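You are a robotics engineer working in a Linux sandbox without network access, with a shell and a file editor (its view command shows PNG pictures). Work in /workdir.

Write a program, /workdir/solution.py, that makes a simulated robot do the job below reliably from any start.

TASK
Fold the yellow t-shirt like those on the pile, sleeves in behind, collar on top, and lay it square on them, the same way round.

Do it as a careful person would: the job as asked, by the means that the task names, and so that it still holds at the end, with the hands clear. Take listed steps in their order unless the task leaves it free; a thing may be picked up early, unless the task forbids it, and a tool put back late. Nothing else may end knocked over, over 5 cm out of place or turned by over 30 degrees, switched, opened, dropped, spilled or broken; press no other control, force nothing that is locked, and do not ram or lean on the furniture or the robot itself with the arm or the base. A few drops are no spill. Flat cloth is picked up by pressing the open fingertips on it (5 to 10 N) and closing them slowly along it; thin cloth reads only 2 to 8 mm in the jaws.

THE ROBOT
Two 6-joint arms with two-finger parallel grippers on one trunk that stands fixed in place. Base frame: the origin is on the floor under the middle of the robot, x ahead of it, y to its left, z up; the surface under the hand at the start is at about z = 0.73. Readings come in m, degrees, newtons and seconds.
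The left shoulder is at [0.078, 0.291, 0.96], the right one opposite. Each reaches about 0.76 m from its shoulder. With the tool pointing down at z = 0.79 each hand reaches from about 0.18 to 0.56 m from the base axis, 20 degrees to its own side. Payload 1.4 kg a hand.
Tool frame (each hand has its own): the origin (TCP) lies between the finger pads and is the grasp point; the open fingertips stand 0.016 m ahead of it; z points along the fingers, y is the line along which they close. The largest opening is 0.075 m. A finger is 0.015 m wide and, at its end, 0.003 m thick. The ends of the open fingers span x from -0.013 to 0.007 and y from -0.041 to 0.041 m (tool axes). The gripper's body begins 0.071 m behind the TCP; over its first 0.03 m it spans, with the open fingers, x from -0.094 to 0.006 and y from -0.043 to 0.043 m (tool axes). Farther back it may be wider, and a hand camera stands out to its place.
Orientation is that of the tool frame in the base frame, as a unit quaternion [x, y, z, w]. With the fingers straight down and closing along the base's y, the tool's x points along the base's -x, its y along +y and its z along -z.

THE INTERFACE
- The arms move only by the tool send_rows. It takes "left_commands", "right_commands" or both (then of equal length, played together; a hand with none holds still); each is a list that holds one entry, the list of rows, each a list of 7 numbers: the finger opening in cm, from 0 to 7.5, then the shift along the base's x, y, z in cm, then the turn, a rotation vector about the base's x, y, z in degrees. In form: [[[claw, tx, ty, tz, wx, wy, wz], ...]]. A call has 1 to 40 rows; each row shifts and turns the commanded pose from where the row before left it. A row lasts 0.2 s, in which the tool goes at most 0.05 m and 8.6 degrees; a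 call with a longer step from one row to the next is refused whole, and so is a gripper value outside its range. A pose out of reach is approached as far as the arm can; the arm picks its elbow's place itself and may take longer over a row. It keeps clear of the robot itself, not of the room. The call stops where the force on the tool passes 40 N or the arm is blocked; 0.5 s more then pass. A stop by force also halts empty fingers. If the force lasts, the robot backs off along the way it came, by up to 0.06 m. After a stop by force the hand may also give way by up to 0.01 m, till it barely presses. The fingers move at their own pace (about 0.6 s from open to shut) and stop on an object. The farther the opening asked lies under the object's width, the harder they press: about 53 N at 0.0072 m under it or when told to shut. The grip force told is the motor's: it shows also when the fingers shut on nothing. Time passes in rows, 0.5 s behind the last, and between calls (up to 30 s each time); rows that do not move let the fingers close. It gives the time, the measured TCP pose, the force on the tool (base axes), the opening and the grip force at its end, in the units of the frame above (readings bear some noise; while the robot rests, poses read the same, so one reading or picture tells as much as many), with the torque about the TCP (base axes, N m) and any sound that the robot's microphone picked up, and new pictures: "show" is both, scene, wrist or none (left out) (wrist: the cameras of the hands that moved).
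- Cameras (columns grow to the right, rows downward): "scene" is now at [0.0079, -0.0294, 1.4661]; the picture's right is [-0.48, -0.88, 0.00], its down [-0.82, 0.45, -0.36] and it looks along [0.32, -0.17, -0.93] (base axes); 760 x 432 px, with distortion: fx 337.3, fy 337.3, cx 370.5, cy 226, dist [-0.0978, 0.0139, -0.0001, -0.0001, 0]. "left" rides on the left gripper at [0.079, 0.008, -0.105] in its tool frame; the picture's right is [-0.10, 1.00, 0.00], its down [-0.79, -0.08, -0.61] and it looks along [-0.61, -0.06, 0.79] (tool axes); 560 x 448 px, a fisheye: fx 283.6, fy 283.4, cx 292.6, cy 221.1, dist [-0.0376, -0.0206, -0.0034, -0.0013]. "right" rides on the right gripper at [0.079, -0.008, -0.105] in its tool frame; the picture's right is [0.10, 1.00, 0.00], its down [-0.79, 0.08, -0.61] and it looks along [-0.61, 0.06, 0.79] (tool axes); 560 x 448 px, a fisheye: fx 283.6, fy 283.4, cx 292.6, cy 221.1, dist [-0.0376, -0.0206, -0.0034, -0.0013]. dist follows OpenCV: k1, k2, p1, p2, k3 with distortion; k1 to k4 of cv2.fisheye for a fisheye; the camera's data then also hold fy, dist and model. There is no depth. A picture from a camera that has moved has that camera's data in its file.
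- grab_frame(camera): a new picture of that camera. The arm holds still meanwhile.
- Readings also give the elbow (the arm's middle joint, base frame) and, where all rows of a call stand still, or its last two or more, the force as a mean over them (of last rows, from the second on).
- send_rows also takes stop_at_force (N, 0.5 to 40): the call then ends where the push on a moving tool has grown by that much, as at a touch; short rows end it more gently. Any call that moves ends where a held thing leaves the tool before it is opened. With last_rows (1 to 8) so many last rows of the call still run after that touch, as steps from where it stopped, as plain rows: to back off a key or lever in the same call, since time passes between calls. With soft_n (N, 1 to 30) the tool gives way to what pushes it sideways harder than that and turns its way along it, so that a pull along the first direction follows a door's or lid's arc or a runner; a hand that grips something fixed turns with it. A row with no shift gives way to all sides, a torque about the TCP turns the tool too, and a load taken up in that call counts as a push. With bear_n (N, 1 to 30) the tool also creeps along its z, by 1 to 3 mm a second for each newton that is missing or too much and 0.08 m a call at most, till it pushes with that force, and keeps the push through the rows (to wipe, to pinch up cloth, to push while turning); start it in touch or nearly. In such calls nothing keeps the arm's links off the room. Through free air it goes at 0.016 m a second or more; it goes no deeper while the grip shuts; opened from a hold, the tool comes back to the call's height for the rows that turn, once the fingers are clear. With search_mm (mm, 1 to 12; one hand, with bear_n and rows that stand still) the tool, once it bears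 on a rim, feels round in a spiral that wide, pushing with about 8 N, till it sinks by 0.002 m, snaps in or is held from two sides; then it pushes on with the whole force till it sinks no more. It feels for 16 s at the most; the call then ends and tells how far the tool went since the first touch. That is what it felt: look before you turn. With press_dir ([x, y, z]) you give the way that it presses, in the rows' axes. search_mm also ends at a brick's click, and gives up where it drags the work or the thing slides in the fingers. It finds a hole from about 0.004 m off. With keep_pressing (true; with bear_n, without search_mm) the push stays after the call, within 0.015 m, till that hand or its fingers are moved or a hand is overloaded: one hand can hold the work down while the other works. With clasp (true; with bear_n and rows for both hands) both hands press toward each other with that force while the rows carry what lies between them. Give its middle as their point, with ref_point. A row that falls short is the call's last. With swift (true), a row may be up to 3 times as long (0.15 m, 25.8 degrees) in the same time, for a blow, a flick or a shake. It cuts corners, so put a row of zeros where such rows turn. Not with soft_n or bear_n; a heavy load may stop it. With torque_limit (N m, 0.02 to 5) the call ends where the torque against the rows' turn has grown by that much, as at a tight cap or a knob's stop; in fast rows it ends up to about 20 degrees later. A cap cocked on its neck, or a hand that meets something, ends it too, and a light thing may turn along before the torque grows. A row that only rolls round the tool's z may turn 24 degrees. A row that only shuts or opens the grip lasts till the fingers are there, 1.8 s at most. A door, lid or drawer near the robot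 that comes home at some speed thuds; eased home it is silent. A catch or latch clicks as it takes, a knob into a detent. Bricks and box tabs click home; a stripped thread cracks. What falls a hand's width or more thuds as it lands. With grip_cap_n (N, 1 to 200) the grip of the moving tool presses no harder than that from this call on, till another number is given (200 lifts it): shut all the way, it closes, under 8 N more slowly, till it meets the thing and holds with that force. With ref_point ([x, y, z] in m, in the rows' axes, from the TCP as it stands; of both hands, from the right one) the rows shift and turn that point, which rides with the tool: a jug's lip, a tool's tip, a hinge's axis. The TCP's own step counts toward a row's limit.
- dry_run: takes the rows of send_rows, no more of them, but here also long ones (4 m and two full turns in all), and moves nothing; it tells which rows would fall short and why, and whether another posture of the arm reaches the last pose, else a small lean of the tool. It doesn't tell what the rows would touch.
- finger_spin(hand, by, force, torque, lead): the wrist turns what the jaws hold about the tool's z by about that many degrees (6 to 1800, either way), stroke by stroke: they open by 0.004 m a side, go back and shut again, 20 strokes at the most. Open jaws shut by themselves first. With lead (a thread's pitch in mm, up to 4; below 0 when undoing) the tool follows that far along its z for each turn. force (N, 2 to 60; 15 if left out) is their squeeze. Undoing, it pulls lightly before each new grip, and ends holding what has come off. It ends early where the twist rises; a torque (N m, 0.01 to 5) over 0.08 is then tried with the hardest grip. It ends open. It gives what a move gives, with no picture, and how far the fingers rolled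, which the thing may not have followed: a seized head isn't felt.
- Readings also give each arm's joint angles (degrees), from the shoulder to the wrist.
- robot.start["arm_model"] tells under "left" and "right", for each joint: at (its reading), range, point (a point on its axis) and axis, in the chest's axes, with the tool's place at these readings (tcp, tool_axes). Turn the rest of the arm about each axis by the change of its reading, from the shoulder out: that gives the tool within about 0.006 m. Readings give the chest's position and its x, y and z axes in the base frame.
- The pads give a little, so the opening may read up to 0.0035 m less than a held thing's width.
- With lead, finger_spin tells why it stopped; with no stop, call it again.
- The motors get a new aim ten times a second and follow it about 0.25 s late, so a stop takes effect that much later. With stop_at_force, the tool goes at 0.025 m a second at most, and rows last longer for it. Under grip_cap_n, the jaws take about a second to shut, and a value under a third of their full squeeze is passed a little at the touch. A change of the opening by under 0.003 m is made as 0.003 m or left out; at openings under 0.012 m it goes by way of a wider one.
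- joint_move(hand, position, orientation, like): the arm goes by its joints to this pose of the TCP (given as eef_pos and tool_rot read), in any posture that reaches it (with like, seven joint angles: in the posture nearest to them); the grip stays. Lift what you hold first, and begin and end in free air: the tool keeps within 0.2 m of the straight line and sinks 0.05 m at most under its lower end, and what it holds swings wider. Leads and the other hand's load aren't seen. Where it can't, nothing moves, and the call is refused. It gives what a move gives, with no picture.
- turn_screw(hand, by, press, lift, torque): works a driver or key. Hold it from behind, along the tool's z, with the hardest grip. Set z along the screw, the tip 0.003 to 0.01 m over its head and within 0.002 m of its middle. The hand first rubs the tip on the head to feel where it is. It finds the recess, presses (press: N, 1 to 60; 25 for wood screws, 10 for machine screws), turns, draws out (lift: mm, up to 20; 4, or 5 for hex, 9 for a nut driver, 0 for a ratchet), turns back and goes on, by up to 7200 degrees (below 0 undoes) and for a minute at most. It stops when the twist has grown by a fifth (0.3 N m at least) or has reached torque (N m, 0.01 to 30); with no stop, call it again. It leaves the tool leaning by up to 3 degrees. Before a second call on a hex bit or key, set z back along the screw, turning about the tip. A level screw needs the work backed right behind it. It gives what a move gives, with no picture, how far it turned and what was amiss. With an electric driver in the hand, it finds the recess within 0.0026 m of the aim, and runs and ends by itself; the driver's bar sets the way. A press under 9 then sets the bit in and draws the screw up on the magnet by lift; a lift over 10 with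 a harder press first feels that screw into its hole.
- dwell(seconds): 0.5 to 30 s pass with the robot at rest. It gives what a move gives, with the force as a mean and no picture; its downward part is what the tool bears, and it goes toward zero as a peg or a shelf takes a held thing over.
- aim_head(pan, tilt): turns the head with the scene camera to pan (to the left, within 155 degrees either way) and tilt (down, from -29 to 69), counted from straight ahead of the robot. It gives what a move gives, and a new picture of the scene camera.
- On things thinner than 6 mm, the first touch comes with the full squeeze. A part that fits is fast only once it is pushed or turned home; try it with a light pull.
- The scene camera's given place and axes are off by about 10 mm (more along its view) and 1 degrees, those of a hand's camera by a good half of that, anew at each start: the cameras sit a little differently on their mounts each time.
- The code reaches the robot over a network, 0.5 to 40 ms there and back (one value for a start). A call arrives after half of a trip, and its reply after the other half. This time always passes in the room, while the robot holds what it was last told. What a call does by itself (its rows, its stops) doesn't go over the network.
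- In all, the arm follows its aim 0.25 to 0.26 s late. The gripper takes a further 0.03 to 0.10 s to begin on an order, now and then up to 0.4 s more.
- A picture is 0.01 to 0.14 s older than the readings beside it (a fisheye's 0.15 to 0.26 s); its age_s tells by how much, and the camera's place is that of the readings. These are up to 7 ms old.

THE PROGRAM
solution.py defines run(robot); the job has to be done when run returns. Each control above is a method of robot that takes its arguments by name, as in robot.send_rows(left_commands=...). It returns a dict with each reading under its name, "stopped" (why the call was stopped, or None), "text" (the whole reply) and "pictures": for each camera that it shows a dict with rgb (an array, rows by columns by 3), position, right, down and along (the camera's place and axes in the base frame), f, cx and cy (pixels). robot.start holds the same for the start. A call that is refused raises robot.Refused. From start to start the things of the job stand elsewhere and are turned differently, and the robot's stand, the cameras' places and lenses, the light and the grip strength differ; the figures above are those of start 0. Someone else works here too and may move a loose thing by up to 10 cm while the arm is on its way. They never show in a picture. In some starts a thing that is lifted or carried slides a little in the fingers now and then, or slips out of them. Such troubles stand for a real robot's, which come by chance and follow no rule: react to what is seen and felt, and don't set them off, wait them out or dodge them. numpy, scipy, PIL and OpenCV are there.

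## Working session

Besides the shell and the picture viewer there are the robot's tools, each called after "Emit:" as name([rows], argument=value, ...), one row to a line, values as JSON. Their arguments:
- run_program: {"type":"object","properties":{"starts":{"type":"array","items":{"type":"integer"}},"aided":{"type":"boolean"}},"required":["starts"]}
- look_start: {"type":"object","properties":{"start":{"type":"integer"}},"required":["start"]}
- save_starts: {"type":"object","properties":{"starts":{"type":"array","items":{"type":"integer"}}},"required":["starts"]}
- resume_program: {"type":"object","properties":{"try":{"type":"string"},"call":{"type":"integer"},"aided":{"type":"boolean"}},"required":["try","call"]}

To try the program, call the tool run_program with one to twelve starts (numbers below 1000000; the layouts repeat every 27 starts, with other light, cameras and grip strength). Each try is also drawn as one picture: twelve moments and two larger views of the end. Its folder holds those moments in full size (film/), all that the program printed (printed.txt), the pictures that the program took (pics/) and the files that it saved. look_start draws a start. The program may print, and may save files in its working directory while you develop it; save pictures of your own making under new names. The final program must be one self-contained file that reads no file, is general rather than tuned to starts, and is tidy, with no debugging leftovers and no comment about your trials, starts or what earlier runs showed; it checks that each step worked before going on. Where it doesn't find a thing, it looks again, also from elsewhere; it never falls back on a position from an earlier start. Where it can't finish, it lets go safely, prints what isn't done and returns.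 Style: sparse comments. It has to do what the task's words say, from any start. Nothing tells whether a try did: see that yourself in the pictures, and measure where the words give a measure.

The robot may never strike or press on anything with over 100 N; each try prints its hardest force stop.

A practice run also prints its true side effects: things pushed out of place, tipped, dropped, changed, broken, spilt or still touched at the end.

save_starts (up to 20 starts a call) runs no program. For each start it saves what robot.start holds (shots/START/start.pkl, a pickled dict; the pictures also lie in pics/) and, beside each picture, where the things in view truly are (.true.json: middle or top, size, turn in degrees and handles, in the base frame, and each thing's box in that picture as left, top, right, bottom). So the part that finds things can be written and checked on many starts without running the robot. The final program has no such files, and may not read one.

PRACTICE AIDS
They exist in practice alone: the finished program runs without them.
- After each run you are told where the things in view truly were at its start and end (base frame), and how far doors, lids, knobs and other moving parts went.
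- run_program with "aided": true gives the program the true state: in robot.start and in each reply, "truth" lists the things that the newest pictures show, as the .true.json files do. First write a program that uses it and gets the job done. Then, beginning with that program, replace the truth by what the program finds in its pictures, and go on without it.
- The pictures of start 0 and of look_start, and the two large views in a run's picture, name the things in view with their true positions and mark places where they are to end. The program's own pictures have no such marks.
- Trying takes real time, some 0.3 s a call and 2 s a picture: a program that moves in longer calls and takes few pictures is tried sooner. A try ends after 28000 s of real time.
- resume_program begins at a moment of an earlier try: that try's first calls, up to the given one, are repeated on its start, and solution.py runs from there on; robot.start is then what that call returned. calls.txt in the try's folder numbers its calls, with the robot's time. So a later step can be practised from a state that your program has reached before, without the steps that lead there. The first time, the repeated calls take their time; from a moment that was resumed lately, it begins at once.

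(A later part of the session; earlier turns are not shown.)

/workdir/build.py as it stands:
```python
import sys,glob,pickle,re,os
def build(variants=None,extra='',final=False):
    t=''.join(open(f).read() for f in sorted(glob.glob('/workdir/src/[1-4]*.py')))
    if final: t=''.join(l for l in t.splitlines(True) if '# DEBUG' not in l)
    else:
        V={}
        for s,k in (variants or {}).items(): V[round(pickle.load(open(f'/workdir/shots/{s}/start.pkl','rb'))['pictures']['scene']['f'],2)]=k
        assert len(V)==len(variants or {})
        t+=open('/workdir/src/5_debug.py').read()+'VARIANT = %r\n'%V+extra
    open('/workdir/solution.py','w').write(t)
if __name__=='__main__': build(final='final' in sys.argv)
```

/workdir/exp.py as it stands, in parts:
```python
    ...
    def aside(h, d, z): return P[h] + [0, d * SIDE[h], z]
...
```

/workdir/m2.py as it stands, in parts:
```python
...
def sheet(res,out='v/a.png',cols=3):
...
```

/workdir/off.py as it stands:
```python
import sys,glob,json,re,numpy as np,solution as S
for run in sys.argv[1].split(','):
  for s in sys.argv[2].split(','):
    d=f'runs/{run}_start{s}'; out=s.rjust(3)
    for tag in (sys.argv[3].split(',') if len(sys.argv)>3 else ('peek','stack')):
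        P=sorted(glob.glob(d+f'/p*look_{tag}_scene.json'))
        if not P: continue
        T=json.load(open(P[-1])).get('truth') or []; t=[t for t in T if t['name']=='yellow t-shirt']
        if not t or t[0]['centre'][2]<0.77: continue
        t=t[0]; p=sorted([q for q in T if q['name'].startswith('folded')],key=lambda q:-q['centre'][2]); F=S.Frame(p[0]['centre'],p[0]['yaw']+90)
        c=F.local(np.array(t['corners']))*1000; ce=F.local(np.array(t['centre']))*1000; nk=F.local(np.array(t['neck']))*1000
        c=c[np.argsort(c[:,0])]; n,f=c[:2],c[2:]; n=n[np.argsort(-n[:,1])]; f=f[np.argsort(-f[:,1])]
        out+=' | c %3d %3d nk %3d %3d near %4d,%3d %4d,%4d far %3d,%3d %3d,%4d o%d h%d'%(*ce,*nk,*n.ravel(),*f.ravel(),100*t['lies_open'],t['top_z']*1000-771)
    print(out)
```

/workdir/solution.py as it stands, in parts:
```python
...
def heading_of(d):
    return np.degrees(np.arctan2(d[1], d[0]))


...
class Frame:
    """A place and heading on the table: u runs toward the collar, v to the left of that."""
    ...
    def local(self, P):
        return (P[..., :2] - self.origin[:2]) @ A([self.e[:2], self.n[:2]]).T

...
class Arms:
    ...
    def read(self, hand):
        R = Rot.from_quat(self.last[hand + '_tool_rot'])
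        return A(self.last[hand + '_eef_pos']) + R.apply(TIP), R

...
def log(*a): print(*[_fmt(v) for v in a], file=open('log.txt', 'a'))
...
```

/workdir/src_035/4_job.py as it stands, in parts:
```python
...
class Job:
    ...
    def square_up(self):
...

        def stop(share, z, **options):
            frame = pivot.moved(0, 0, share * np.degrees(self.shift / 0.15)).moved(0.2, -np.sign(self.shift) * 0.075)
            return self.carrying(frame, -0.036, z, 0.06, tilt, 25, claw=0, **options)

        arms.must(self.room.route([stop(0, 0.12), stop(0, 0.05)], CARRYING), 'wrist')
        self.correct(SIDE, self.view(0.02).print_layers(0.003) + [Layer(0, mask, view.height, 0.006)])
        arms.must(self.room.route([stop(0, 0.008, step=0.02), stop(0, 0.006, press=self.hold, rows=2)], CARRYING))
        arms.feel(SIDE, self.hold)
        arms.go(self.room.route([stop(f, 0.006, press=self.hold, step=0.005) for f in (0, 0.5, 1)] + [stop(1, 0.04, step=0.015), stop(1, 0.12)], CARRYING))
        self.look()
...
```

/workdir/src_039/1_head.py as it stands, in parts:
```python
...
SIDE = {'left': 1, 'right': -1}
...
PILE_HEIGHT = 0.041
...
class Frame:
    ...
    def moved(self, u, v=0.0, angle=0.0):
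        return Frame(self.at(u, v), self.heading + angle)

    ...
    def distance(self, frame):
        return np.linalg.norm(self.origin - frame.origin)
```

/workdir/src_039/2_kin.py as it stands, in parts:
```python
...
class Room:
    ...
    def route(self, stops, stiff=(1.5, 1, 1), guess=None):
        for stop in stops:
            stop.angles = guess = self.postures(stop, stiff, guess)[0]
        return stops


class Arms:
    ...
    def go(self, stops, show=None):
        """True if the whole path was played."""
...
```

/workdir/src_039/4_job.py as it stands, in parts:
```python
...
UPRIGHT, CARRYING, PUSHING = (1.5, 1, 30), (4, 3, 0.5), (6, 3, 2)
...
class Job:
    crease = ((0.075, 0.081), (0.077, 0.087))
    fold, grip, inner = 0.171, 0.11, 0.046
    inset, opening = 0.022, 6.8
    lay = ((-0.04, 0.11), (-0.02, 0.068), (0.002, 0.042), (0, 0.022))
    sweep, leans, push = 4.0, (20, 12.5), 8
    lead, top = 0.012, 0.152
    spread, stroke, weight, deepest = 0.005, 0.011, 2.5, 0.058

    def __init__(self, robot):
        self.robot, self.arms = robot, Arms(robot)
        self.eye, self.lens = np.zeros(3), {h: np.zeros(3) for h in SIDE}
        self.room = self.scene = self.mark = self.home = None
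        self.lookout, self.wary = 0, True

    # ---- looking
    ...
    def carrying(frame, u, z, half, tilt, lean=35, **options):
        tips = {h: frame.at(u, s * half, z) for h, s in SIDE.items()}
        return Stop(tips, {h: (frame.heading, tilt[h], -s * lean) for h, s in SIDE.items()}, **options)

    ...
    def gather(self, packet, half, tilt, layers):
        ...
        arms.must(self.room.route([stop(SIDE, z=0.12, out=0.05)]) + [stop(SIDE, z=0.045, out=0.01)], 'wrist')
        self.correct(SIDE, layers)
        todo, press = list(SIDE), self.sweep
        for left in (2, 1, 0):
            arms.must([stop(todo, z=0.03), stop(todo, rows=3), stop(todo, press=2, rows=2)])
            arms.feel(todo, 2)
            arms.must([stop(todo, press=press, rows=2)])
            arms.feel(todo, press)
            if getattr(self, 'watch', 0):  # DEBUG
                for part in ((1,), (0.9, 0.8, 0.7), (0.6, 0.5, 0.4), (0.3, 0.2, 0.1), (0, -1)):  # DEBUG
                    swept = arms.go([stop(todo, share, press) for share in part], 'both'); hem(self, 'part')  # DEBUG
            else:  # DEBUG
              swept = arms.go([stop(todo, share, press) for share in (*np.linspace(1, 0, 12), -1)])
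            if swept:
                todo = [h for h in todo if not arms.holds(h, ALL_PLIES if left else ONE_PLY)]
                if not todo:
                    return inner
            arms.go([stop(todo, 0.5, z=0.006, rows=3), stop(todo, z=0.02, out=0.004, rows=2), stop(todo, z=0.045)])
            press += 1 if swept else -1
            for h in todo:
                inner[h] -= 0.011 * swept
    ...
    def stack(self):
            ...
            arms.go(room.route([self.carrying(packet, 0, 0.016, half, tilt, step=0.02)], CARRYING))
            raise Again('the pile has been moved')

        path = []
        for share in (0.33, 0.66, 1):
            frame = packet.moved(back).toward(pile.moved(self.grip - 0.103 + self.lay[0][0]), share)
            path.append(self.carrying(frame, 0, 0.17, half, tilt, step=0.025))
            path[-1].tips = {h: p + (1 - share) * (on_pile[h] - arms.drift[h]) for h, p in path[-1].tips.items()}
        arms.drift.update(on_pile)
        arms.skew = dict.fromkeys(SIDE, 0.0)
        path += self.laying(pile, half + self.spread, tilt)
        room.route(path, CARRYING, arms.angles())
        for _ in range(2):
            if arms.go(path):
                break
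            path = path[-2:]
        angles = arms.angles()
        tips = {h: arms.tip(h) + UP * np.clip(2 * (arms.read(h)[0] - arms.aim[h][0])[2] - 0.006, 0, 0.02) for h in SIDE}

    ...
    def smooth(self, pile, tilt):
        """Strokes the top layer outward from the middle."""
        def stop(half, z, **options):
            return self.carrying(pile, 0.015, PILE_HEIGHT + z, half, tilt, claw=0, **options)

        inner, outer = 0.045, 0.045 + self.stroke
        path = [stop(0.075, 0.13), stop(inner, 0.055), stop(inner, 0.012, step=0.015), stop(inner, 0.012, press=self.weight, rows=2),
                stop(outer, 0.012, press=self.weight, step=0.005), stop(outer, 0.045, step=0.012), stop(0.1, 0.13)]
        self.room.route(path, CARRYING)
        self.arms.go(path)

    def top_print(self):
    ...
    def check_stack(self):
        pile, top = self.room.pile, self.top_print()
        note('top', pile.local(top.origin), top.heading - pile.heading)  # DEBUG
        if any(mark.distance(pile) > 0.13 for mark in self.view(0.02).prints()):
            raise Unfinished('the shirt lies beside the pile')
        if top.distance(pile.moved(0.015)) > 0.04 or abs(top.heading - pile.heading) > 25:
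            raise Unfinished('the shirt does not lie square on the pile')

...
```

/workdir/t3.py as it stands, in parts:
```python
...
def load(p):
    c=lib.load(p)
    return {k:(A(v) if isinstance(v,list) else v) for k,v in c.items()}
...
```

```bash
cd /workdir && for r in 033 034 035 039; do grep -h "0.00035\|on_mat = " runs/${r}_start*/solution.py | sort | uniq -c; done; cat > bi.py <<'E'
import sys,glob,json,re,numpy as np,solution as S
X=[]
for run in sys.argv[1].split(','):
  for d in sorted(glob.glob(f'runs/{run}_start*')):
    L=open(d+'/log.txt').read().split('\n')
    try:
        T=json.load(open(sorted(glob.glob(d+'/p*look_stack_scene.json'))[-1]))['truth']; t=[t for t in T if t['name']=='yellow t-shirt'][0]
        p=sorted([q for q in T if q['name'].startswith('folded')],key=lambda q:-q['centre'][2]); F=S.Frame(p[0]['centre'],p[0]['yaw']+90)
    except Exception as e: continue
    m=re.search(r'#pile \[(.*?),(.*?),.*?\] (\S+)',[l for l in L if '#pile [' in l][-1]); P=S.Frame((float(m[1]),float(m[2])),float(m[3]))
    st=[l for l in L if l.startswith('stack')]; lay=st[2] if len(st)>2 else st[-1]
    an=np.array([[float(v) for v in a.split()] for a in re.findall(r'\((.*?)\)',lay)])
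    c=F.local(np.array(t['corners']))*1000; c=c[np.argsort(c[:,0])]; rot=S.heading_of(c[2:].mean(0)-c[:2].mean(0))
    ce=F.local(np.array(t['centre']))*1000; nk=F.local(np.array(t['neck']))*1000
    X.append([int(run),int(d.split('start')[1]),P.origin[0]*1000,P.origin[1]*1000,P.heading,*(F.local(P.origin)*1000),P.heading-F.heading,an[0,0]-P.heading,an[1,0]-P.heading,an[0,2],an[1,2],*ce,c[:,1].mean(),rot,*nk])
X=np.array(X); N='run s x y head eu ev eh yawL yawR leanL leanR cu cv mv rot nku nkv'.split()
print(' '.join(n.rjust(5) for n in N))
for x in X[np.lexsort((X[:,0],X[:,1]%27))]: print(' '.join('%5d'%round(v) for v in x))
print(' '.join('%5.1f'%v for v in X.mean(0))); print(' '.join('%5.1f'%v for v in X.std(0)))
np.save('v/bi.npy',X)
E
python3 bi.py 033,034,035,039
```

```text
     12         pile, on_mat = room.pile.moved(0, -0.00035 * max(lean - 42, 0)), dict(arms.drift)
     12         pile, on_mat = room.pile.moved(0, -0.00035 * max(lean - 42, 0)), dict(arms.drift)
     12         pile, on_mat = room.pile.moved(0, -0.00035 * max(lean - 42, 0)), dict(arms.drift)
  run     s     x     y  head    eu    ev    eh  yawL  yawR leanL leanR    cu    cv    mv   rot   nku   nkv
   33     0   493   304     8    -4    -9     0    -2     0   -34    51   -13     2    -1     7    81     3
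   35     0   504   290    12    -5    -8     2     2    -4   -63    45   -13   -11    -5    -4    98   -12
   39     0   499   287     7    -4    -9     0    -1    -2   -36    48   -13    -2    -5     0    66   -11
   33     1   498   359   -27     2    -4     0     1     1   -10    64    -8    15    14     0   105     5
   33     2   363   411    -2     8     3    -1     1     0   -34    59   -15    13     8    -7    74    12
   34     2   364   412    -2     9     5     0     1     2   -34    63   -11    11    16     4    87    29
   35     2   361   414    -2     8     8     1     0     1   -34    61   -12    -2     2    -3    92    -6
   39     2   364   414    -2     9     4    -1     1     2   -34    63    -8    -6   -13     0    99   -11
   34     3   369   350     5    -7     5     0    -2    -1   -32    42    -5    -4    -6     4   103   -10
   34     4   339   275     7   -14   -13    -1    -1    -1   -34    35   -20   -23   -20     3    90   -18
   35     4   338   275     7   -15   -13    -1    -2    -1   -33    35   -15     9    11    -7    97     1
   39     4   339   275     6   -14   -13    -2    -1     0   -33    35    -6    -2    -2    -3   101    -8
   34     5   351   251   -13     3   -33     0     0     0   -34    36   -14     0    -1     1   104    -9
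   33     6   384   365   -18    -9    -9    -1     0     1   -28    48   -13     6     7    -5    91    10
   34     7   491   318   -16   -21    -4    -2     1     1   -34    49    -9   -14   -16     3   101   -29
   35     7   491   318   -16   -21    -3    -2     1     0   -28    53    -7    -5    -8    -1    98   -19
   39     7   491   318   -16   -21    -4    -2     1     0   -28    52    -4   -10   -11     2   106   -17
   34     8   396   352    15    -5     4     1    -1     0   -33    51   -13     1     1     1    97    12
   33     9   528   231     6    -7    11     1    -1    -1   -34    38   -12    -6    -5     5    95    -1
   35     9   520   260    16    -6    13     0    -1    -2   -34    56   -13    -7    -9     4    93    -7
   39     9   527   230     5    -7    11     0    -1     1   -34    48   -13    -1     0     0   101     0
   34    10   389   396    -8    -4    -5     1     0     2   -33    70    -6    14    14    -5   104    -9
   34    11   425   299    15    -1   -14     0    -2     0   -34    51    -9    -4    -5     0    94    -9
   35    12   381   409   -28     8   -17    -3     1     1   -28    62    -9   -12   -15    -8    84   -22
   39    12   380   406   -28     8   -18    -3     1     1   -29    55    -6   -15    -9    -1   106   -21
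   33    13   374   414   -32    -8   -24    -1     0     2   -15    71   -16     7     4    -4    85    -1
   34    13   374   414   -33    -7   -25    -2     2     0   -27    66   -13    -1     7    -5    92   -33
   35    13   374   414   -32    -7   -27    -1     2     0   -26    60    -9    -9   -11    -2    99   -34
   39    13   374   414   -33    -7   -25    -2     1     1   -28    61   -12    -6    -6    -2    99   -25
   34    14   408   392   -27    24    12    -2     1     1   -25    48   -11    -6     0     2    99   -27
   33    15   347   422   -10   -14   -16    -2     0     0   -25    56    -8     1     4     0    98     8
   35    16   331   327     8    11     5     0    -2    -1   -32    35    -5     4     1    -1    97    15
   39    16   331   327     7    11     5    -1    -1    -1   -33    34    -9     0     2     2   101    10
   33    17   478   337   -22    18     3    -1     0     1   -23    54    -7     8     5    -6    96    -4
   35    18   344   370    14    -6    -9    -2    -1     0   -34    52    -8    -5    -6    -4    98   -18
   39    18   344   370    14    -5    -7    -1    -1     0   -33    54    -6    -4    -6     4   100   -12
   33    19   467   312     0    -4   -10     0     0     0   -33    54    -9    12    18    -1    95     4
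   35    19   464   315    -2    -4   -13    -1     0     2   -34    59   -25    -6    -5    -8    88   -20
   39    19   466   314    -1    -4   -10     1     0     1   -33    57   -10    -1    -2    -2    96    -8
   35    20   324   342    10     8     7    -1    -1     0   -34    44    -3    -1    -4    -1    93   -21
   39    20   324   342    10     9     6    -1    -1    -1   -33    42    -6     3     6    -4   101   -10
   34    21   379   247    26    -5   -17    -1    -1    -1   -34    45   -14     6     5    -2    99     7
   33    22   535   242    19     6     2     0    -1    -2   -34    51    -6    10     9    -1    93    15
   35    23   411   323    -2    16    -9     1    -1     0   -33    44    -9     1    -1     5   103    -1
   39    23   411   322    -3    15   -11    -1     0     0   -33    45   -10    -3    -9    -3    98   -15
   33    24   562   306    -2     9    -8     1     0     1   -33    64   -10    16    16    -3    94    15
   34    25   321   439   -11    -2     2     0     1     1   -34    64   -20     2    -3   -10    85   -25
   33    26   279   429     5     6     0    -1    -1     3   -29    75    -9     9    10     0    95     1
 35.2  11.7 408.5 340.7  -3.5  -1.0  -5.9  -0.7  -0.1   0.2 -31.7  52.2 -10.5  -0.4  -0.4  -1.1  95.3  -6.8
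  2.3   7.6  71.7  59.3  15.6  10.3  11.1   1.1   1.1   1.3   6.7  10.3   4.3   8.3   8.8   3.8   7.8  14.1
```

```bash
cd /workdir && python3 -c "
import numpy as np
X=np.load('v/bi.npy'); N='run s x y head eu ev eh yawL yawR leanL leanR cu cv mv rot nku nkv'.split(); D={n:X[X[:,0]>33,i] for i,n in enumerate(N)}
for t in ('cv','mv','rot','nkv'):
  for fs in ([],['head'],['leanR'],['y'],['head','leanR'],['eh'],['head','eh']):
    M=np.c_[np.ones(len(D['s'])),*[D[f]-(52 if f=='leanR' else 340 if f=='y' else 0) for f in fs]]; k=np.linalg.lstsq(M,D[t],rcond=None)[0]
    print(t,fs,k.round(2),'res %.1f'%(D[t]-M@k).std())
"; python3 off.py 034,035 $(seq -s, 0 26) peek,stack | grep '|.*|' | awk '{print}' | cut -c1-220
```

```text
cv [] [-3.01] res 7.2
cv ['head'] [-2.69  0.13] res 6.9
cv ['leanR'] [-2.96  0.04] res 7.2
cv ['y'] [-3.01  0.  ] res 7.2
cv ['head', 'leanR'] [-2.33  0.18  0.17] res 6.7
cv ['eh'] [-1.14  2.68] res 6.5
cv ['head', 'eh'] [-1.23  0.04  2.41] res 6.5
mv [] [-3.1] res 7.8
mv ['head'] [-2.88  0.09] res 7.7
mv ['leanR'] [-3.05  0.04] res 7.8
mv ['y'] [-3.1   0.01] res 7.8
mv ['head', 'leanR'] [-2.61  0.12  0.13] res 7.6
mv ['eh'] [-1.29  2.59] res 7.2
mv ['head', 'eh'] [-1.26 -0.01  2.68] res 7.2
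rot [] [-1.11] res 3.8
rot ['head'] [-1.    0.04] res 3.7
rot ['leanR'] [-1.28 -0.11] res 3.6
rot ['y'] [-1.12 -0.02] res 3.7
rot ['head', 'leanR'] [-1.22  0.02 -0.1 ] res 3.6
rot ['eh'] [-0.82  0.42] res 3.8
rot ['head', 'eh'] [-0.92  0.04  0.13] res 3.7
nkv [] [-10.95] res 13.6
nkv ['head'] [-9.63  0.52] res 10.8
nkv ['leanR'] [-11.57  -0.43] res 12.9
nkv ['y'] [-10.98  -0.07] res 12.9
nkv ['head', 'leanR'] [-9.77  0.51 -0.06] res 10.8
nkv ['eh'] [-6.94  5.74] res 11.9
nkv ['head', 'eh'] [-7.99  0.42  2.71] res 10.5
  2 | c -11  10 nk  81  34 near  -94, 90  -78, -70 far  77, 83  88, -50 o26 h47 | c -11  10 nk  87  29 near  -99, 90  -80, -70 far  79, 93  97, -47 o28 h43
  3 | c  -5  -2 nk 100  -5 near  -98, 68  -82, -87 far  67,105  85,-100 o31 h47 | c  -5  -3 nk 102  -9 near  -97, 68  -78, -93 far  72,103  85,-102 o32 h45
  4 | c -17 -15 nk  87   5 near  -98, 29  -95, -88 far  74, 89  87, -89 o28 h48 | c -20 -23 nk  90 -17 near  -88, 39 -105, -89 far  75, 80  79,-109 o30 h43
  5 | c -13   0 nk 101  -2 near -107, 87  -86, -97 far  70, 99  97, -87 o32 h44 | c -14   0 nk 103  -8 near -107, 86  -92, -91 far  76, 94 100, -93 o34 h38
  7 | c  -9 -12 nk  98 -24 near -101, 66  -71,-106 far  57, 93  91,-107 o32 h45 | c  -8 -13 nk 101 -29 near -101, 66  -74,-107 far  66, 90  94,-112 o33 h37
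  8 | c -12   2 nk  96  16 near  -98, 87  -97, -89 far  69,108  77, -97 o33 h43 | c -13   1 nk  96  11 near  -99, 86  -99, -88 far  77,106  77,-100 o34 h39
 10 | c  -5  16 nk  97   0 near  -82,109  -90, -67 far  77,101  76, -81 o28 h45 | c  -6  14 nk 103  -8 near  -87,109  -93, -65 far  87, 95  87, -84 o32 h38
 11 | c  -7  -2 nk  92  -3 near  -93, 76  -80, -79 far  70, 89  87, -89 o28 h47 | c  -9  -3 nk  93  -8 near  -94, 76  -76, -86 far  73, 84  92, -94 o30 h41
 13 | c -14   2 nk  83 -18 near  -79, 94 -103, -60 far  85, 81  59, -98 o27 h46 | c -12   0 nk  92 -33 near  -80, 92 -102, -61 far  89, 80  96, -82 o30 h41
 14 | c -11  -3 nk  93 -14 near -101, 76  -97, -81 far  75, 89  80,-100 o30 h48 | c -11  -6 nk  98 -26 near -102, 74  -98, -81 far  85, 84 107, -77 o31 h40
 21 | c -13   5 nk 100   7 near  -98, 92 -102, -75 far  78,101  77, -96 o32 h42 | c -13   5 nk  98   6 near  -99, 92 -102, -75 far  81,102  78, -98 o33 h40
 25 | c -20   4 nk  82 -11 near  -88, 94 -110, -68 far  89, 72  91, -64 o28 h45 | c -19   2 nk  85 -25 near  -89, 93 -110, -68 far  94, 65  55,-102 o28 h41
  0 | c -13  -8 nk  91  -1 near  -88, 75 -107, -71 far  68, 80  84, -97 o28 h50 | c -13 -10 nk  98 -12 near  -89, 75 -109, -70 far  85, 72  86, -96 o30 h39
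  2 | c -11   0 nk  90   2 near  -90, 88  -92, -74 far  71, 91  91, -80 o27 h46 | c -11  -1 nk  92  -6 near  -92, 87  -96, -74 far  78, 86  87, -92 o28 h38
  4 | c -13   9 nk  96   0 near  -82,110 -104, -68 far  71,112  63,-106 o32 h49 | c -14   9 nk  97   1 near  -85,110 -105, -67 far  74,111  69,-110 o33 h43
  7 | c  -6  -4 nk  97 -12 near  -90, 72  -83, -88 far  80, 79  90, -89 o28 h48 | c  -7  -4 nk  98 -18 near  -91, 73  -85, -88 far  82, 76  91, -94 o30 h43
  9 | c -14  -6 nk  90  -8 near -101, 71  -90, -97 far  67, 94  76,-103 o31 h41 | c -13  -6 nk  92  -6 near -103, 70  -91, -99 far  70, 95  84,-102 o32 h40
 12 | c  -8 -10 nk  81 -14 near  -77, 76  -99, -79 far  96, 49  83, -88 o26 h42 | c  -8 -11 nk  84 -22 near  -79, 75 -101, -79 far 101, 46  76,-100 o27 h39
 13 | c  -9  -7 nk  95 -27 near  -93, 72  -97, -87 far  76, 77  87,-103 o30 h42 | c  -8  -8 nk  98 -34 near  -93, 72  -98, -87 far  79, 80  87,-109 o31 h40
 16 | c  -4   5 nk  96  18 near  -93, 77  -88, -73 far  73,100  87, -94 o28 h42 | c  -4   3 nk  96  14 near  -93, 77  -88, -73 far  75, 97  87, -98 o28 h40
 18 | c  -6  -2 nk  98  -9 near  -88, 82  -90, -83 far  81, 83  91, -85 o28 h44 | c  -7  -5 nk  97 -17 near  -85, 82  -91, -83 far  84, 77  86,-102 o28 h40
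 19 | c -22  -4 nk  82  -3 near  -91, 77 -119, -56 far  80, 66  88, -79 o27 h51 | c -24  -6 nk  88 -20 near  -95, 77 -116, -61 far  83, 58  78, -95 o28 h46
 20 | c  -1   1 nk  92  -9 near  -94, 74  -81, -77 far  68, 99  84, -95 o28 h39 | c  -3  -1 nk  92 -21 near  -95, 73  -84, -78 far  75, 92  80,-105 o28 h36
 23 | c  -8   2 nk  94   8 near -114, 68  -82, -87 far  62,107 110, -75 o32 h41 | c  -9   0 nk 103   0 near -113, 68  -86, -87 far  69,100 109, -84 o34 h36
```

```bash
cd /workdir && python3 - <<'E'
p='src/4_job.py'; t=open(p).read()
def rep(a,b):
    global t
    assert t.count(a)==1,(t.count(a),a); t=t.replace(a,b)
i=t.index("            if getattr(self, 'watch', 0):"); j=t.index("              swept = arms.go([stop(todo, share, press) for share in (*np")
t=t[:i]+t[j+2:]
rep("fold, grip, inner = 0.171, 0.11, 0.046","fold, grip, inner = 0.171, 0.11, 0.044")
rep("lead, top = 0.012, 0.152","lead, top = 0.012, 0.146")
rep("spread, stroke, weight, deepest = 0.005, 0.011, 2.5, 0.058","spread, stroke, weight, deepest = 0.007, {'left': 0.013, 'right': 0.008}, 2.5, 0.058")
rep("""        pile, on_mat = room.pile.moved(0, -0.00035 * max(lean - 42, 0)), dict(arms.drift)
""","""        askew, on_mat = room.pile.heading, dict(arms.drift)
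        # Hands that lean unevenly set the cloth down a little aside.
        pile = room.pile.moved(0, 0.001 - 0.00035 * max(lean - 42, 0) - 0.0002 * askew, -0.08 * askew)
""")
rep("""        arms.drift.update(on_pile)
        arms.skew = dict.fromkeys(SIDE, 0.0)
""","""        arms.drift.update(on_pile)
        arms.skew = dict.fromkeys(SIDE, 0.0)
""")
rep("""        def stop(half, z, **options):
            return self.carrying(pile, 0.015, PILE_HEIGHT + z, half, tilt, claw=0, **options)

        inner, outer = 0.045, 0.045 + self.stroke
        path = [stop(0.075, 0.13), stop(inner, 0.055), stop(inner, 0.012, step=0.015), stop(inner, 0.012, press=self.weight, rows=2),
                stop(outer, 0.012, press=self.weight, step=0.005), stop(outer, 0.045, step=0.012), stop(0.1, 0.13)]
        self.room.route(path, CARRYING)
        self.arms.go(path)
""","""        def stop(share, z, **options):
            stop = self.carrying(pile, 0.015, PILE_HEIGHT + z, 0.045, tilt, claw=0, **options)
            stop.tips = {h: p + pile.n * SIDE[h] * self.stroke[h] * share for h, p in stop.tips.items()}
            return stop

        path = [stop(3, 0.13), stop(0, 0.055), stop(0, 0.012, step=0.015), stop(0, 0.012, press=self.weight, rows=2),
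                stop(1, 0.012, press=self.weight, step=0.005), stop(1, 0.045, step=0.012), stop(5, 0.13)]
        self.arms.go(self.room.route(path, CARRYING))
""")
rep("top.distance(pile.moved(0.015)) > 0.04","top.distance(pile.moved(-0.008)) > 0.03")
open(p,'w').write(t)
E
sed -n '/def gather/,/def take_packet/p' src/4_job.py; python3 b.py; python3 fake.py 14 3 | tail -5; ls shots
```

```text
    def gather(self, packet, half, tilt, layers):
        """One finger comes down inside each side edge; the other sweeps in along the mat, under all layers."""
        arms, lean = self.arms, dict.fromkeys(SIDE, 0)
        inner = dict.fromkeys(SIDE, np.clip(self.inner, half - self.deepest, half - 0.04))

        def stop(hands, share=1.0, press=0.0, z=0.0, out=0.0, **options):
            tips, angles, claw = {}, {}, {}
            for h in hands:
                gap = np.interp(share, [0, 1], [0.016, min(0.075, half - inner[h] + 0.016)]) if share >= 0 else 0.01
                slant = np.interp(gap, [0.015, 0.056], self.leans) + lean[h]
                across, up, _ = unit(slant) * gap / 2
                tips[h] = packet.at(0, SIDE[h] * (inner[h] + out + across - self.lead * np.interp(share, [0, 0.35, 0.85, 1], [0.3, 1, 1, 0])), 0.003 + z + up)
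                angles[h], claw[h] = (packet.heading, tilt[h], -slant * SIDE[h]), 100 * gap * (share >= 0)
            return Stop(tips, angles, claw, press, **options)

        arms.must(self.room.route([stop(SIDE, z=0.12, out=0.05)]) + [stop(SIDE, z=0.045, out=0.01)], 'wrist')
        self.correct(SIDE, layers)
        todo, press = list(SIDE), self.sweep
        for left in (2, 1, 0):
            arms.must([stop(todo, z=0.03), stop(todo, rows=3), stop(todo, press=2, rows=2)])
            arms.feel(todo, 2)
            arms.must([stop(todo, press=press, rows=2)])
            arms.feel(todo, press)
            swept = arms.go([stop(todo, share, press) for share in (*np.linspace(1, 0, 12), -1)])
            if swept:
                todo = [h for h in todo if not arms.holds(h, ALL_PLIES if left else ONE_PLY)]
                if not todo:
                    return inner
            arms.go([stop(todo, 0.5, z=0.006, rows=3), stop(todo, z=0.02, out=0.004, rows=2), stop(todo, z=0.045)])
            press += 1 if swept else -1
            for h in todo:
                inner[h] -= 0.011 * swept
                lean[h] -= 4 * (not swept)
            if swept and len(todo) == 1:
                held = other(todo[0])
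                arms.go([Stop({held: arms.tip(held) + UP * 0.002}, {held: (packet.heading, tilt[held], -30 * SIDE[held])})])
        raise Again('the fingers do not take the folded shirt')

    def take_packet(self, tilt):
  #effort (np.float64(-59.540535802609305), 0, 0)
  #pile [0.369,0.35,0.73] 4.529 0 0
  #packet [0.324,0.01,0.73] 1.055 [[0.093,-0.093],[0.091,-0.093],[0.096,-0.096],[0.098,-0.098],[0.101,-0.097]] 0.217
  #pile print 0.000 0.000
  #top [-0.044,-0.014] 2.870
0
1
10
11
118
12
13
14
145
15
16
17
172
18
19
199
2
20
21
22
23
24
25
26
3
37
4
5
6
64
7
8
9
91
```

Emit:
save_starts(starts=[108,109,110,111,112,113,114,115,116,117,119,120,121,122,123,125,127])

```text
shots/108: start.pkl, pics/000_scene.true.json, pics/000_right.true.json, pics/000_left.true.json
shots/109: start.pkl, pics/000_scene.true.json, pics/000_right.true.json, pics/000_left.true.json
shots/110: start.pkl, pics/000_scene.true.json, pics/000_right.true.json, pics/000_left.true.json
shots/111: start.pkl, pics/000_scene.true.json, pics/000_right.true.json, pics/000_left.true.json
shots/112: start.pkl, pics/000_scene.true.json, pics/000_right.true.json, pics/000_left.true.json
shots/113: start.pkl, pics/000_scene.true.json, pics/000_right.true.json, pics/000_left.true.json
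shots/114: start.pkl, pics/000_scene.true.json, pics/000_right.true.json, pics/000_left.true.json
shots/115: start.pkl, pics/000_scene.true.json, pics/000_right.true.json, pics/000_left.true.json
shots/116: start.pkl, pics/000_scene.true.json, pics/000_right.true.json, pics/000_left.true.json
shots/117: start.pkl, pics/000_scene.true.json, pics/000_right.true.json, pics/000_left.true.json
shots/119: start.pkl, pics/000_scene.true.json, pics/000_right.true.json, pics/000_left.true.json
shots/120: start.pkl, pics/000_scene.true.json, pics/000_right.true.json, pics/000_left.true.json
shots/121: start.pkl, pics/000_scene.true.json, pics/000_right.true.json, pics/000_left.true.json
shots/122: start.pkl, pics/000_scene.true.json, pics/000_right.true.json, pics/000_left.true.json
shots/123: start.pkl, pics/000_scene.true.json, pics/000_right.true.json, pics/000_left.true.json
shots/125: start.pkl, pics/000_scene.true.json, pics/000_right.true.json, pics/000_left.true.json
shots/127: start.pkl, pics/000_scene.true.json, pics/000_right.true.json, pics/000_left.true.json
```

Emit:
save_starts(starts=[124,126,128,129,130,131,132,133,134])

```text
shots/124: start.pkl, pics/000_scene.true.json, pics/000_right.true.json, pics/000_left.true.json
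shots/126: start.pkl, pics/000_scene.true.json, pics/000_right.true.json, pics/000_left.true.json
shots/128: start.pkl, pics/000_scene.true.json, pics/000_right.true.json, pics/000_left.true.json
shots/129: start.pkl, pics/000_scene.true.json, pics/000_right.true.json, pics/000_left.true.json
shots/130: start.pkl, pics/000_scene.true.json, pics/000_right.true.json, pics/000_left.true.json
shots/131: start.pkl, pics/000_scene.true.json, pics/000_right.true.json, pics/000_left.true.json
shots/132: start.pkl, pics/000_scene.true.json, pics/000_right.true.json, pics/000_left.true.json
shots/133: start.pkl, pics/000_scene.true.json, pics/000_right.true.json, pics/000_left.true.json
shots/134: start.pkl, pics/000_scene.true.json, pics/000_right.true.json, pics/000_left.true.json
```

```bash
cd /workdir && cat > b2.py <<'E'
from build import build
L=dict(lay=((-0.04,0.11),(-0.016,0.07),(0.005,0.048),(0,0.022)))
build({108:L,109:{},110:L,115:{},120:L,121:{},122:L,127:L,132:{},133:{},134:L,125:{}})
E
python3 b2.py && python3 -c "
import pickle,lib
lib.sheet([f'shots/{s}/pics/000_scene.png' for s in range(108,135)],'v/a.png',6,0.42)"
```

```text
(no output)
```

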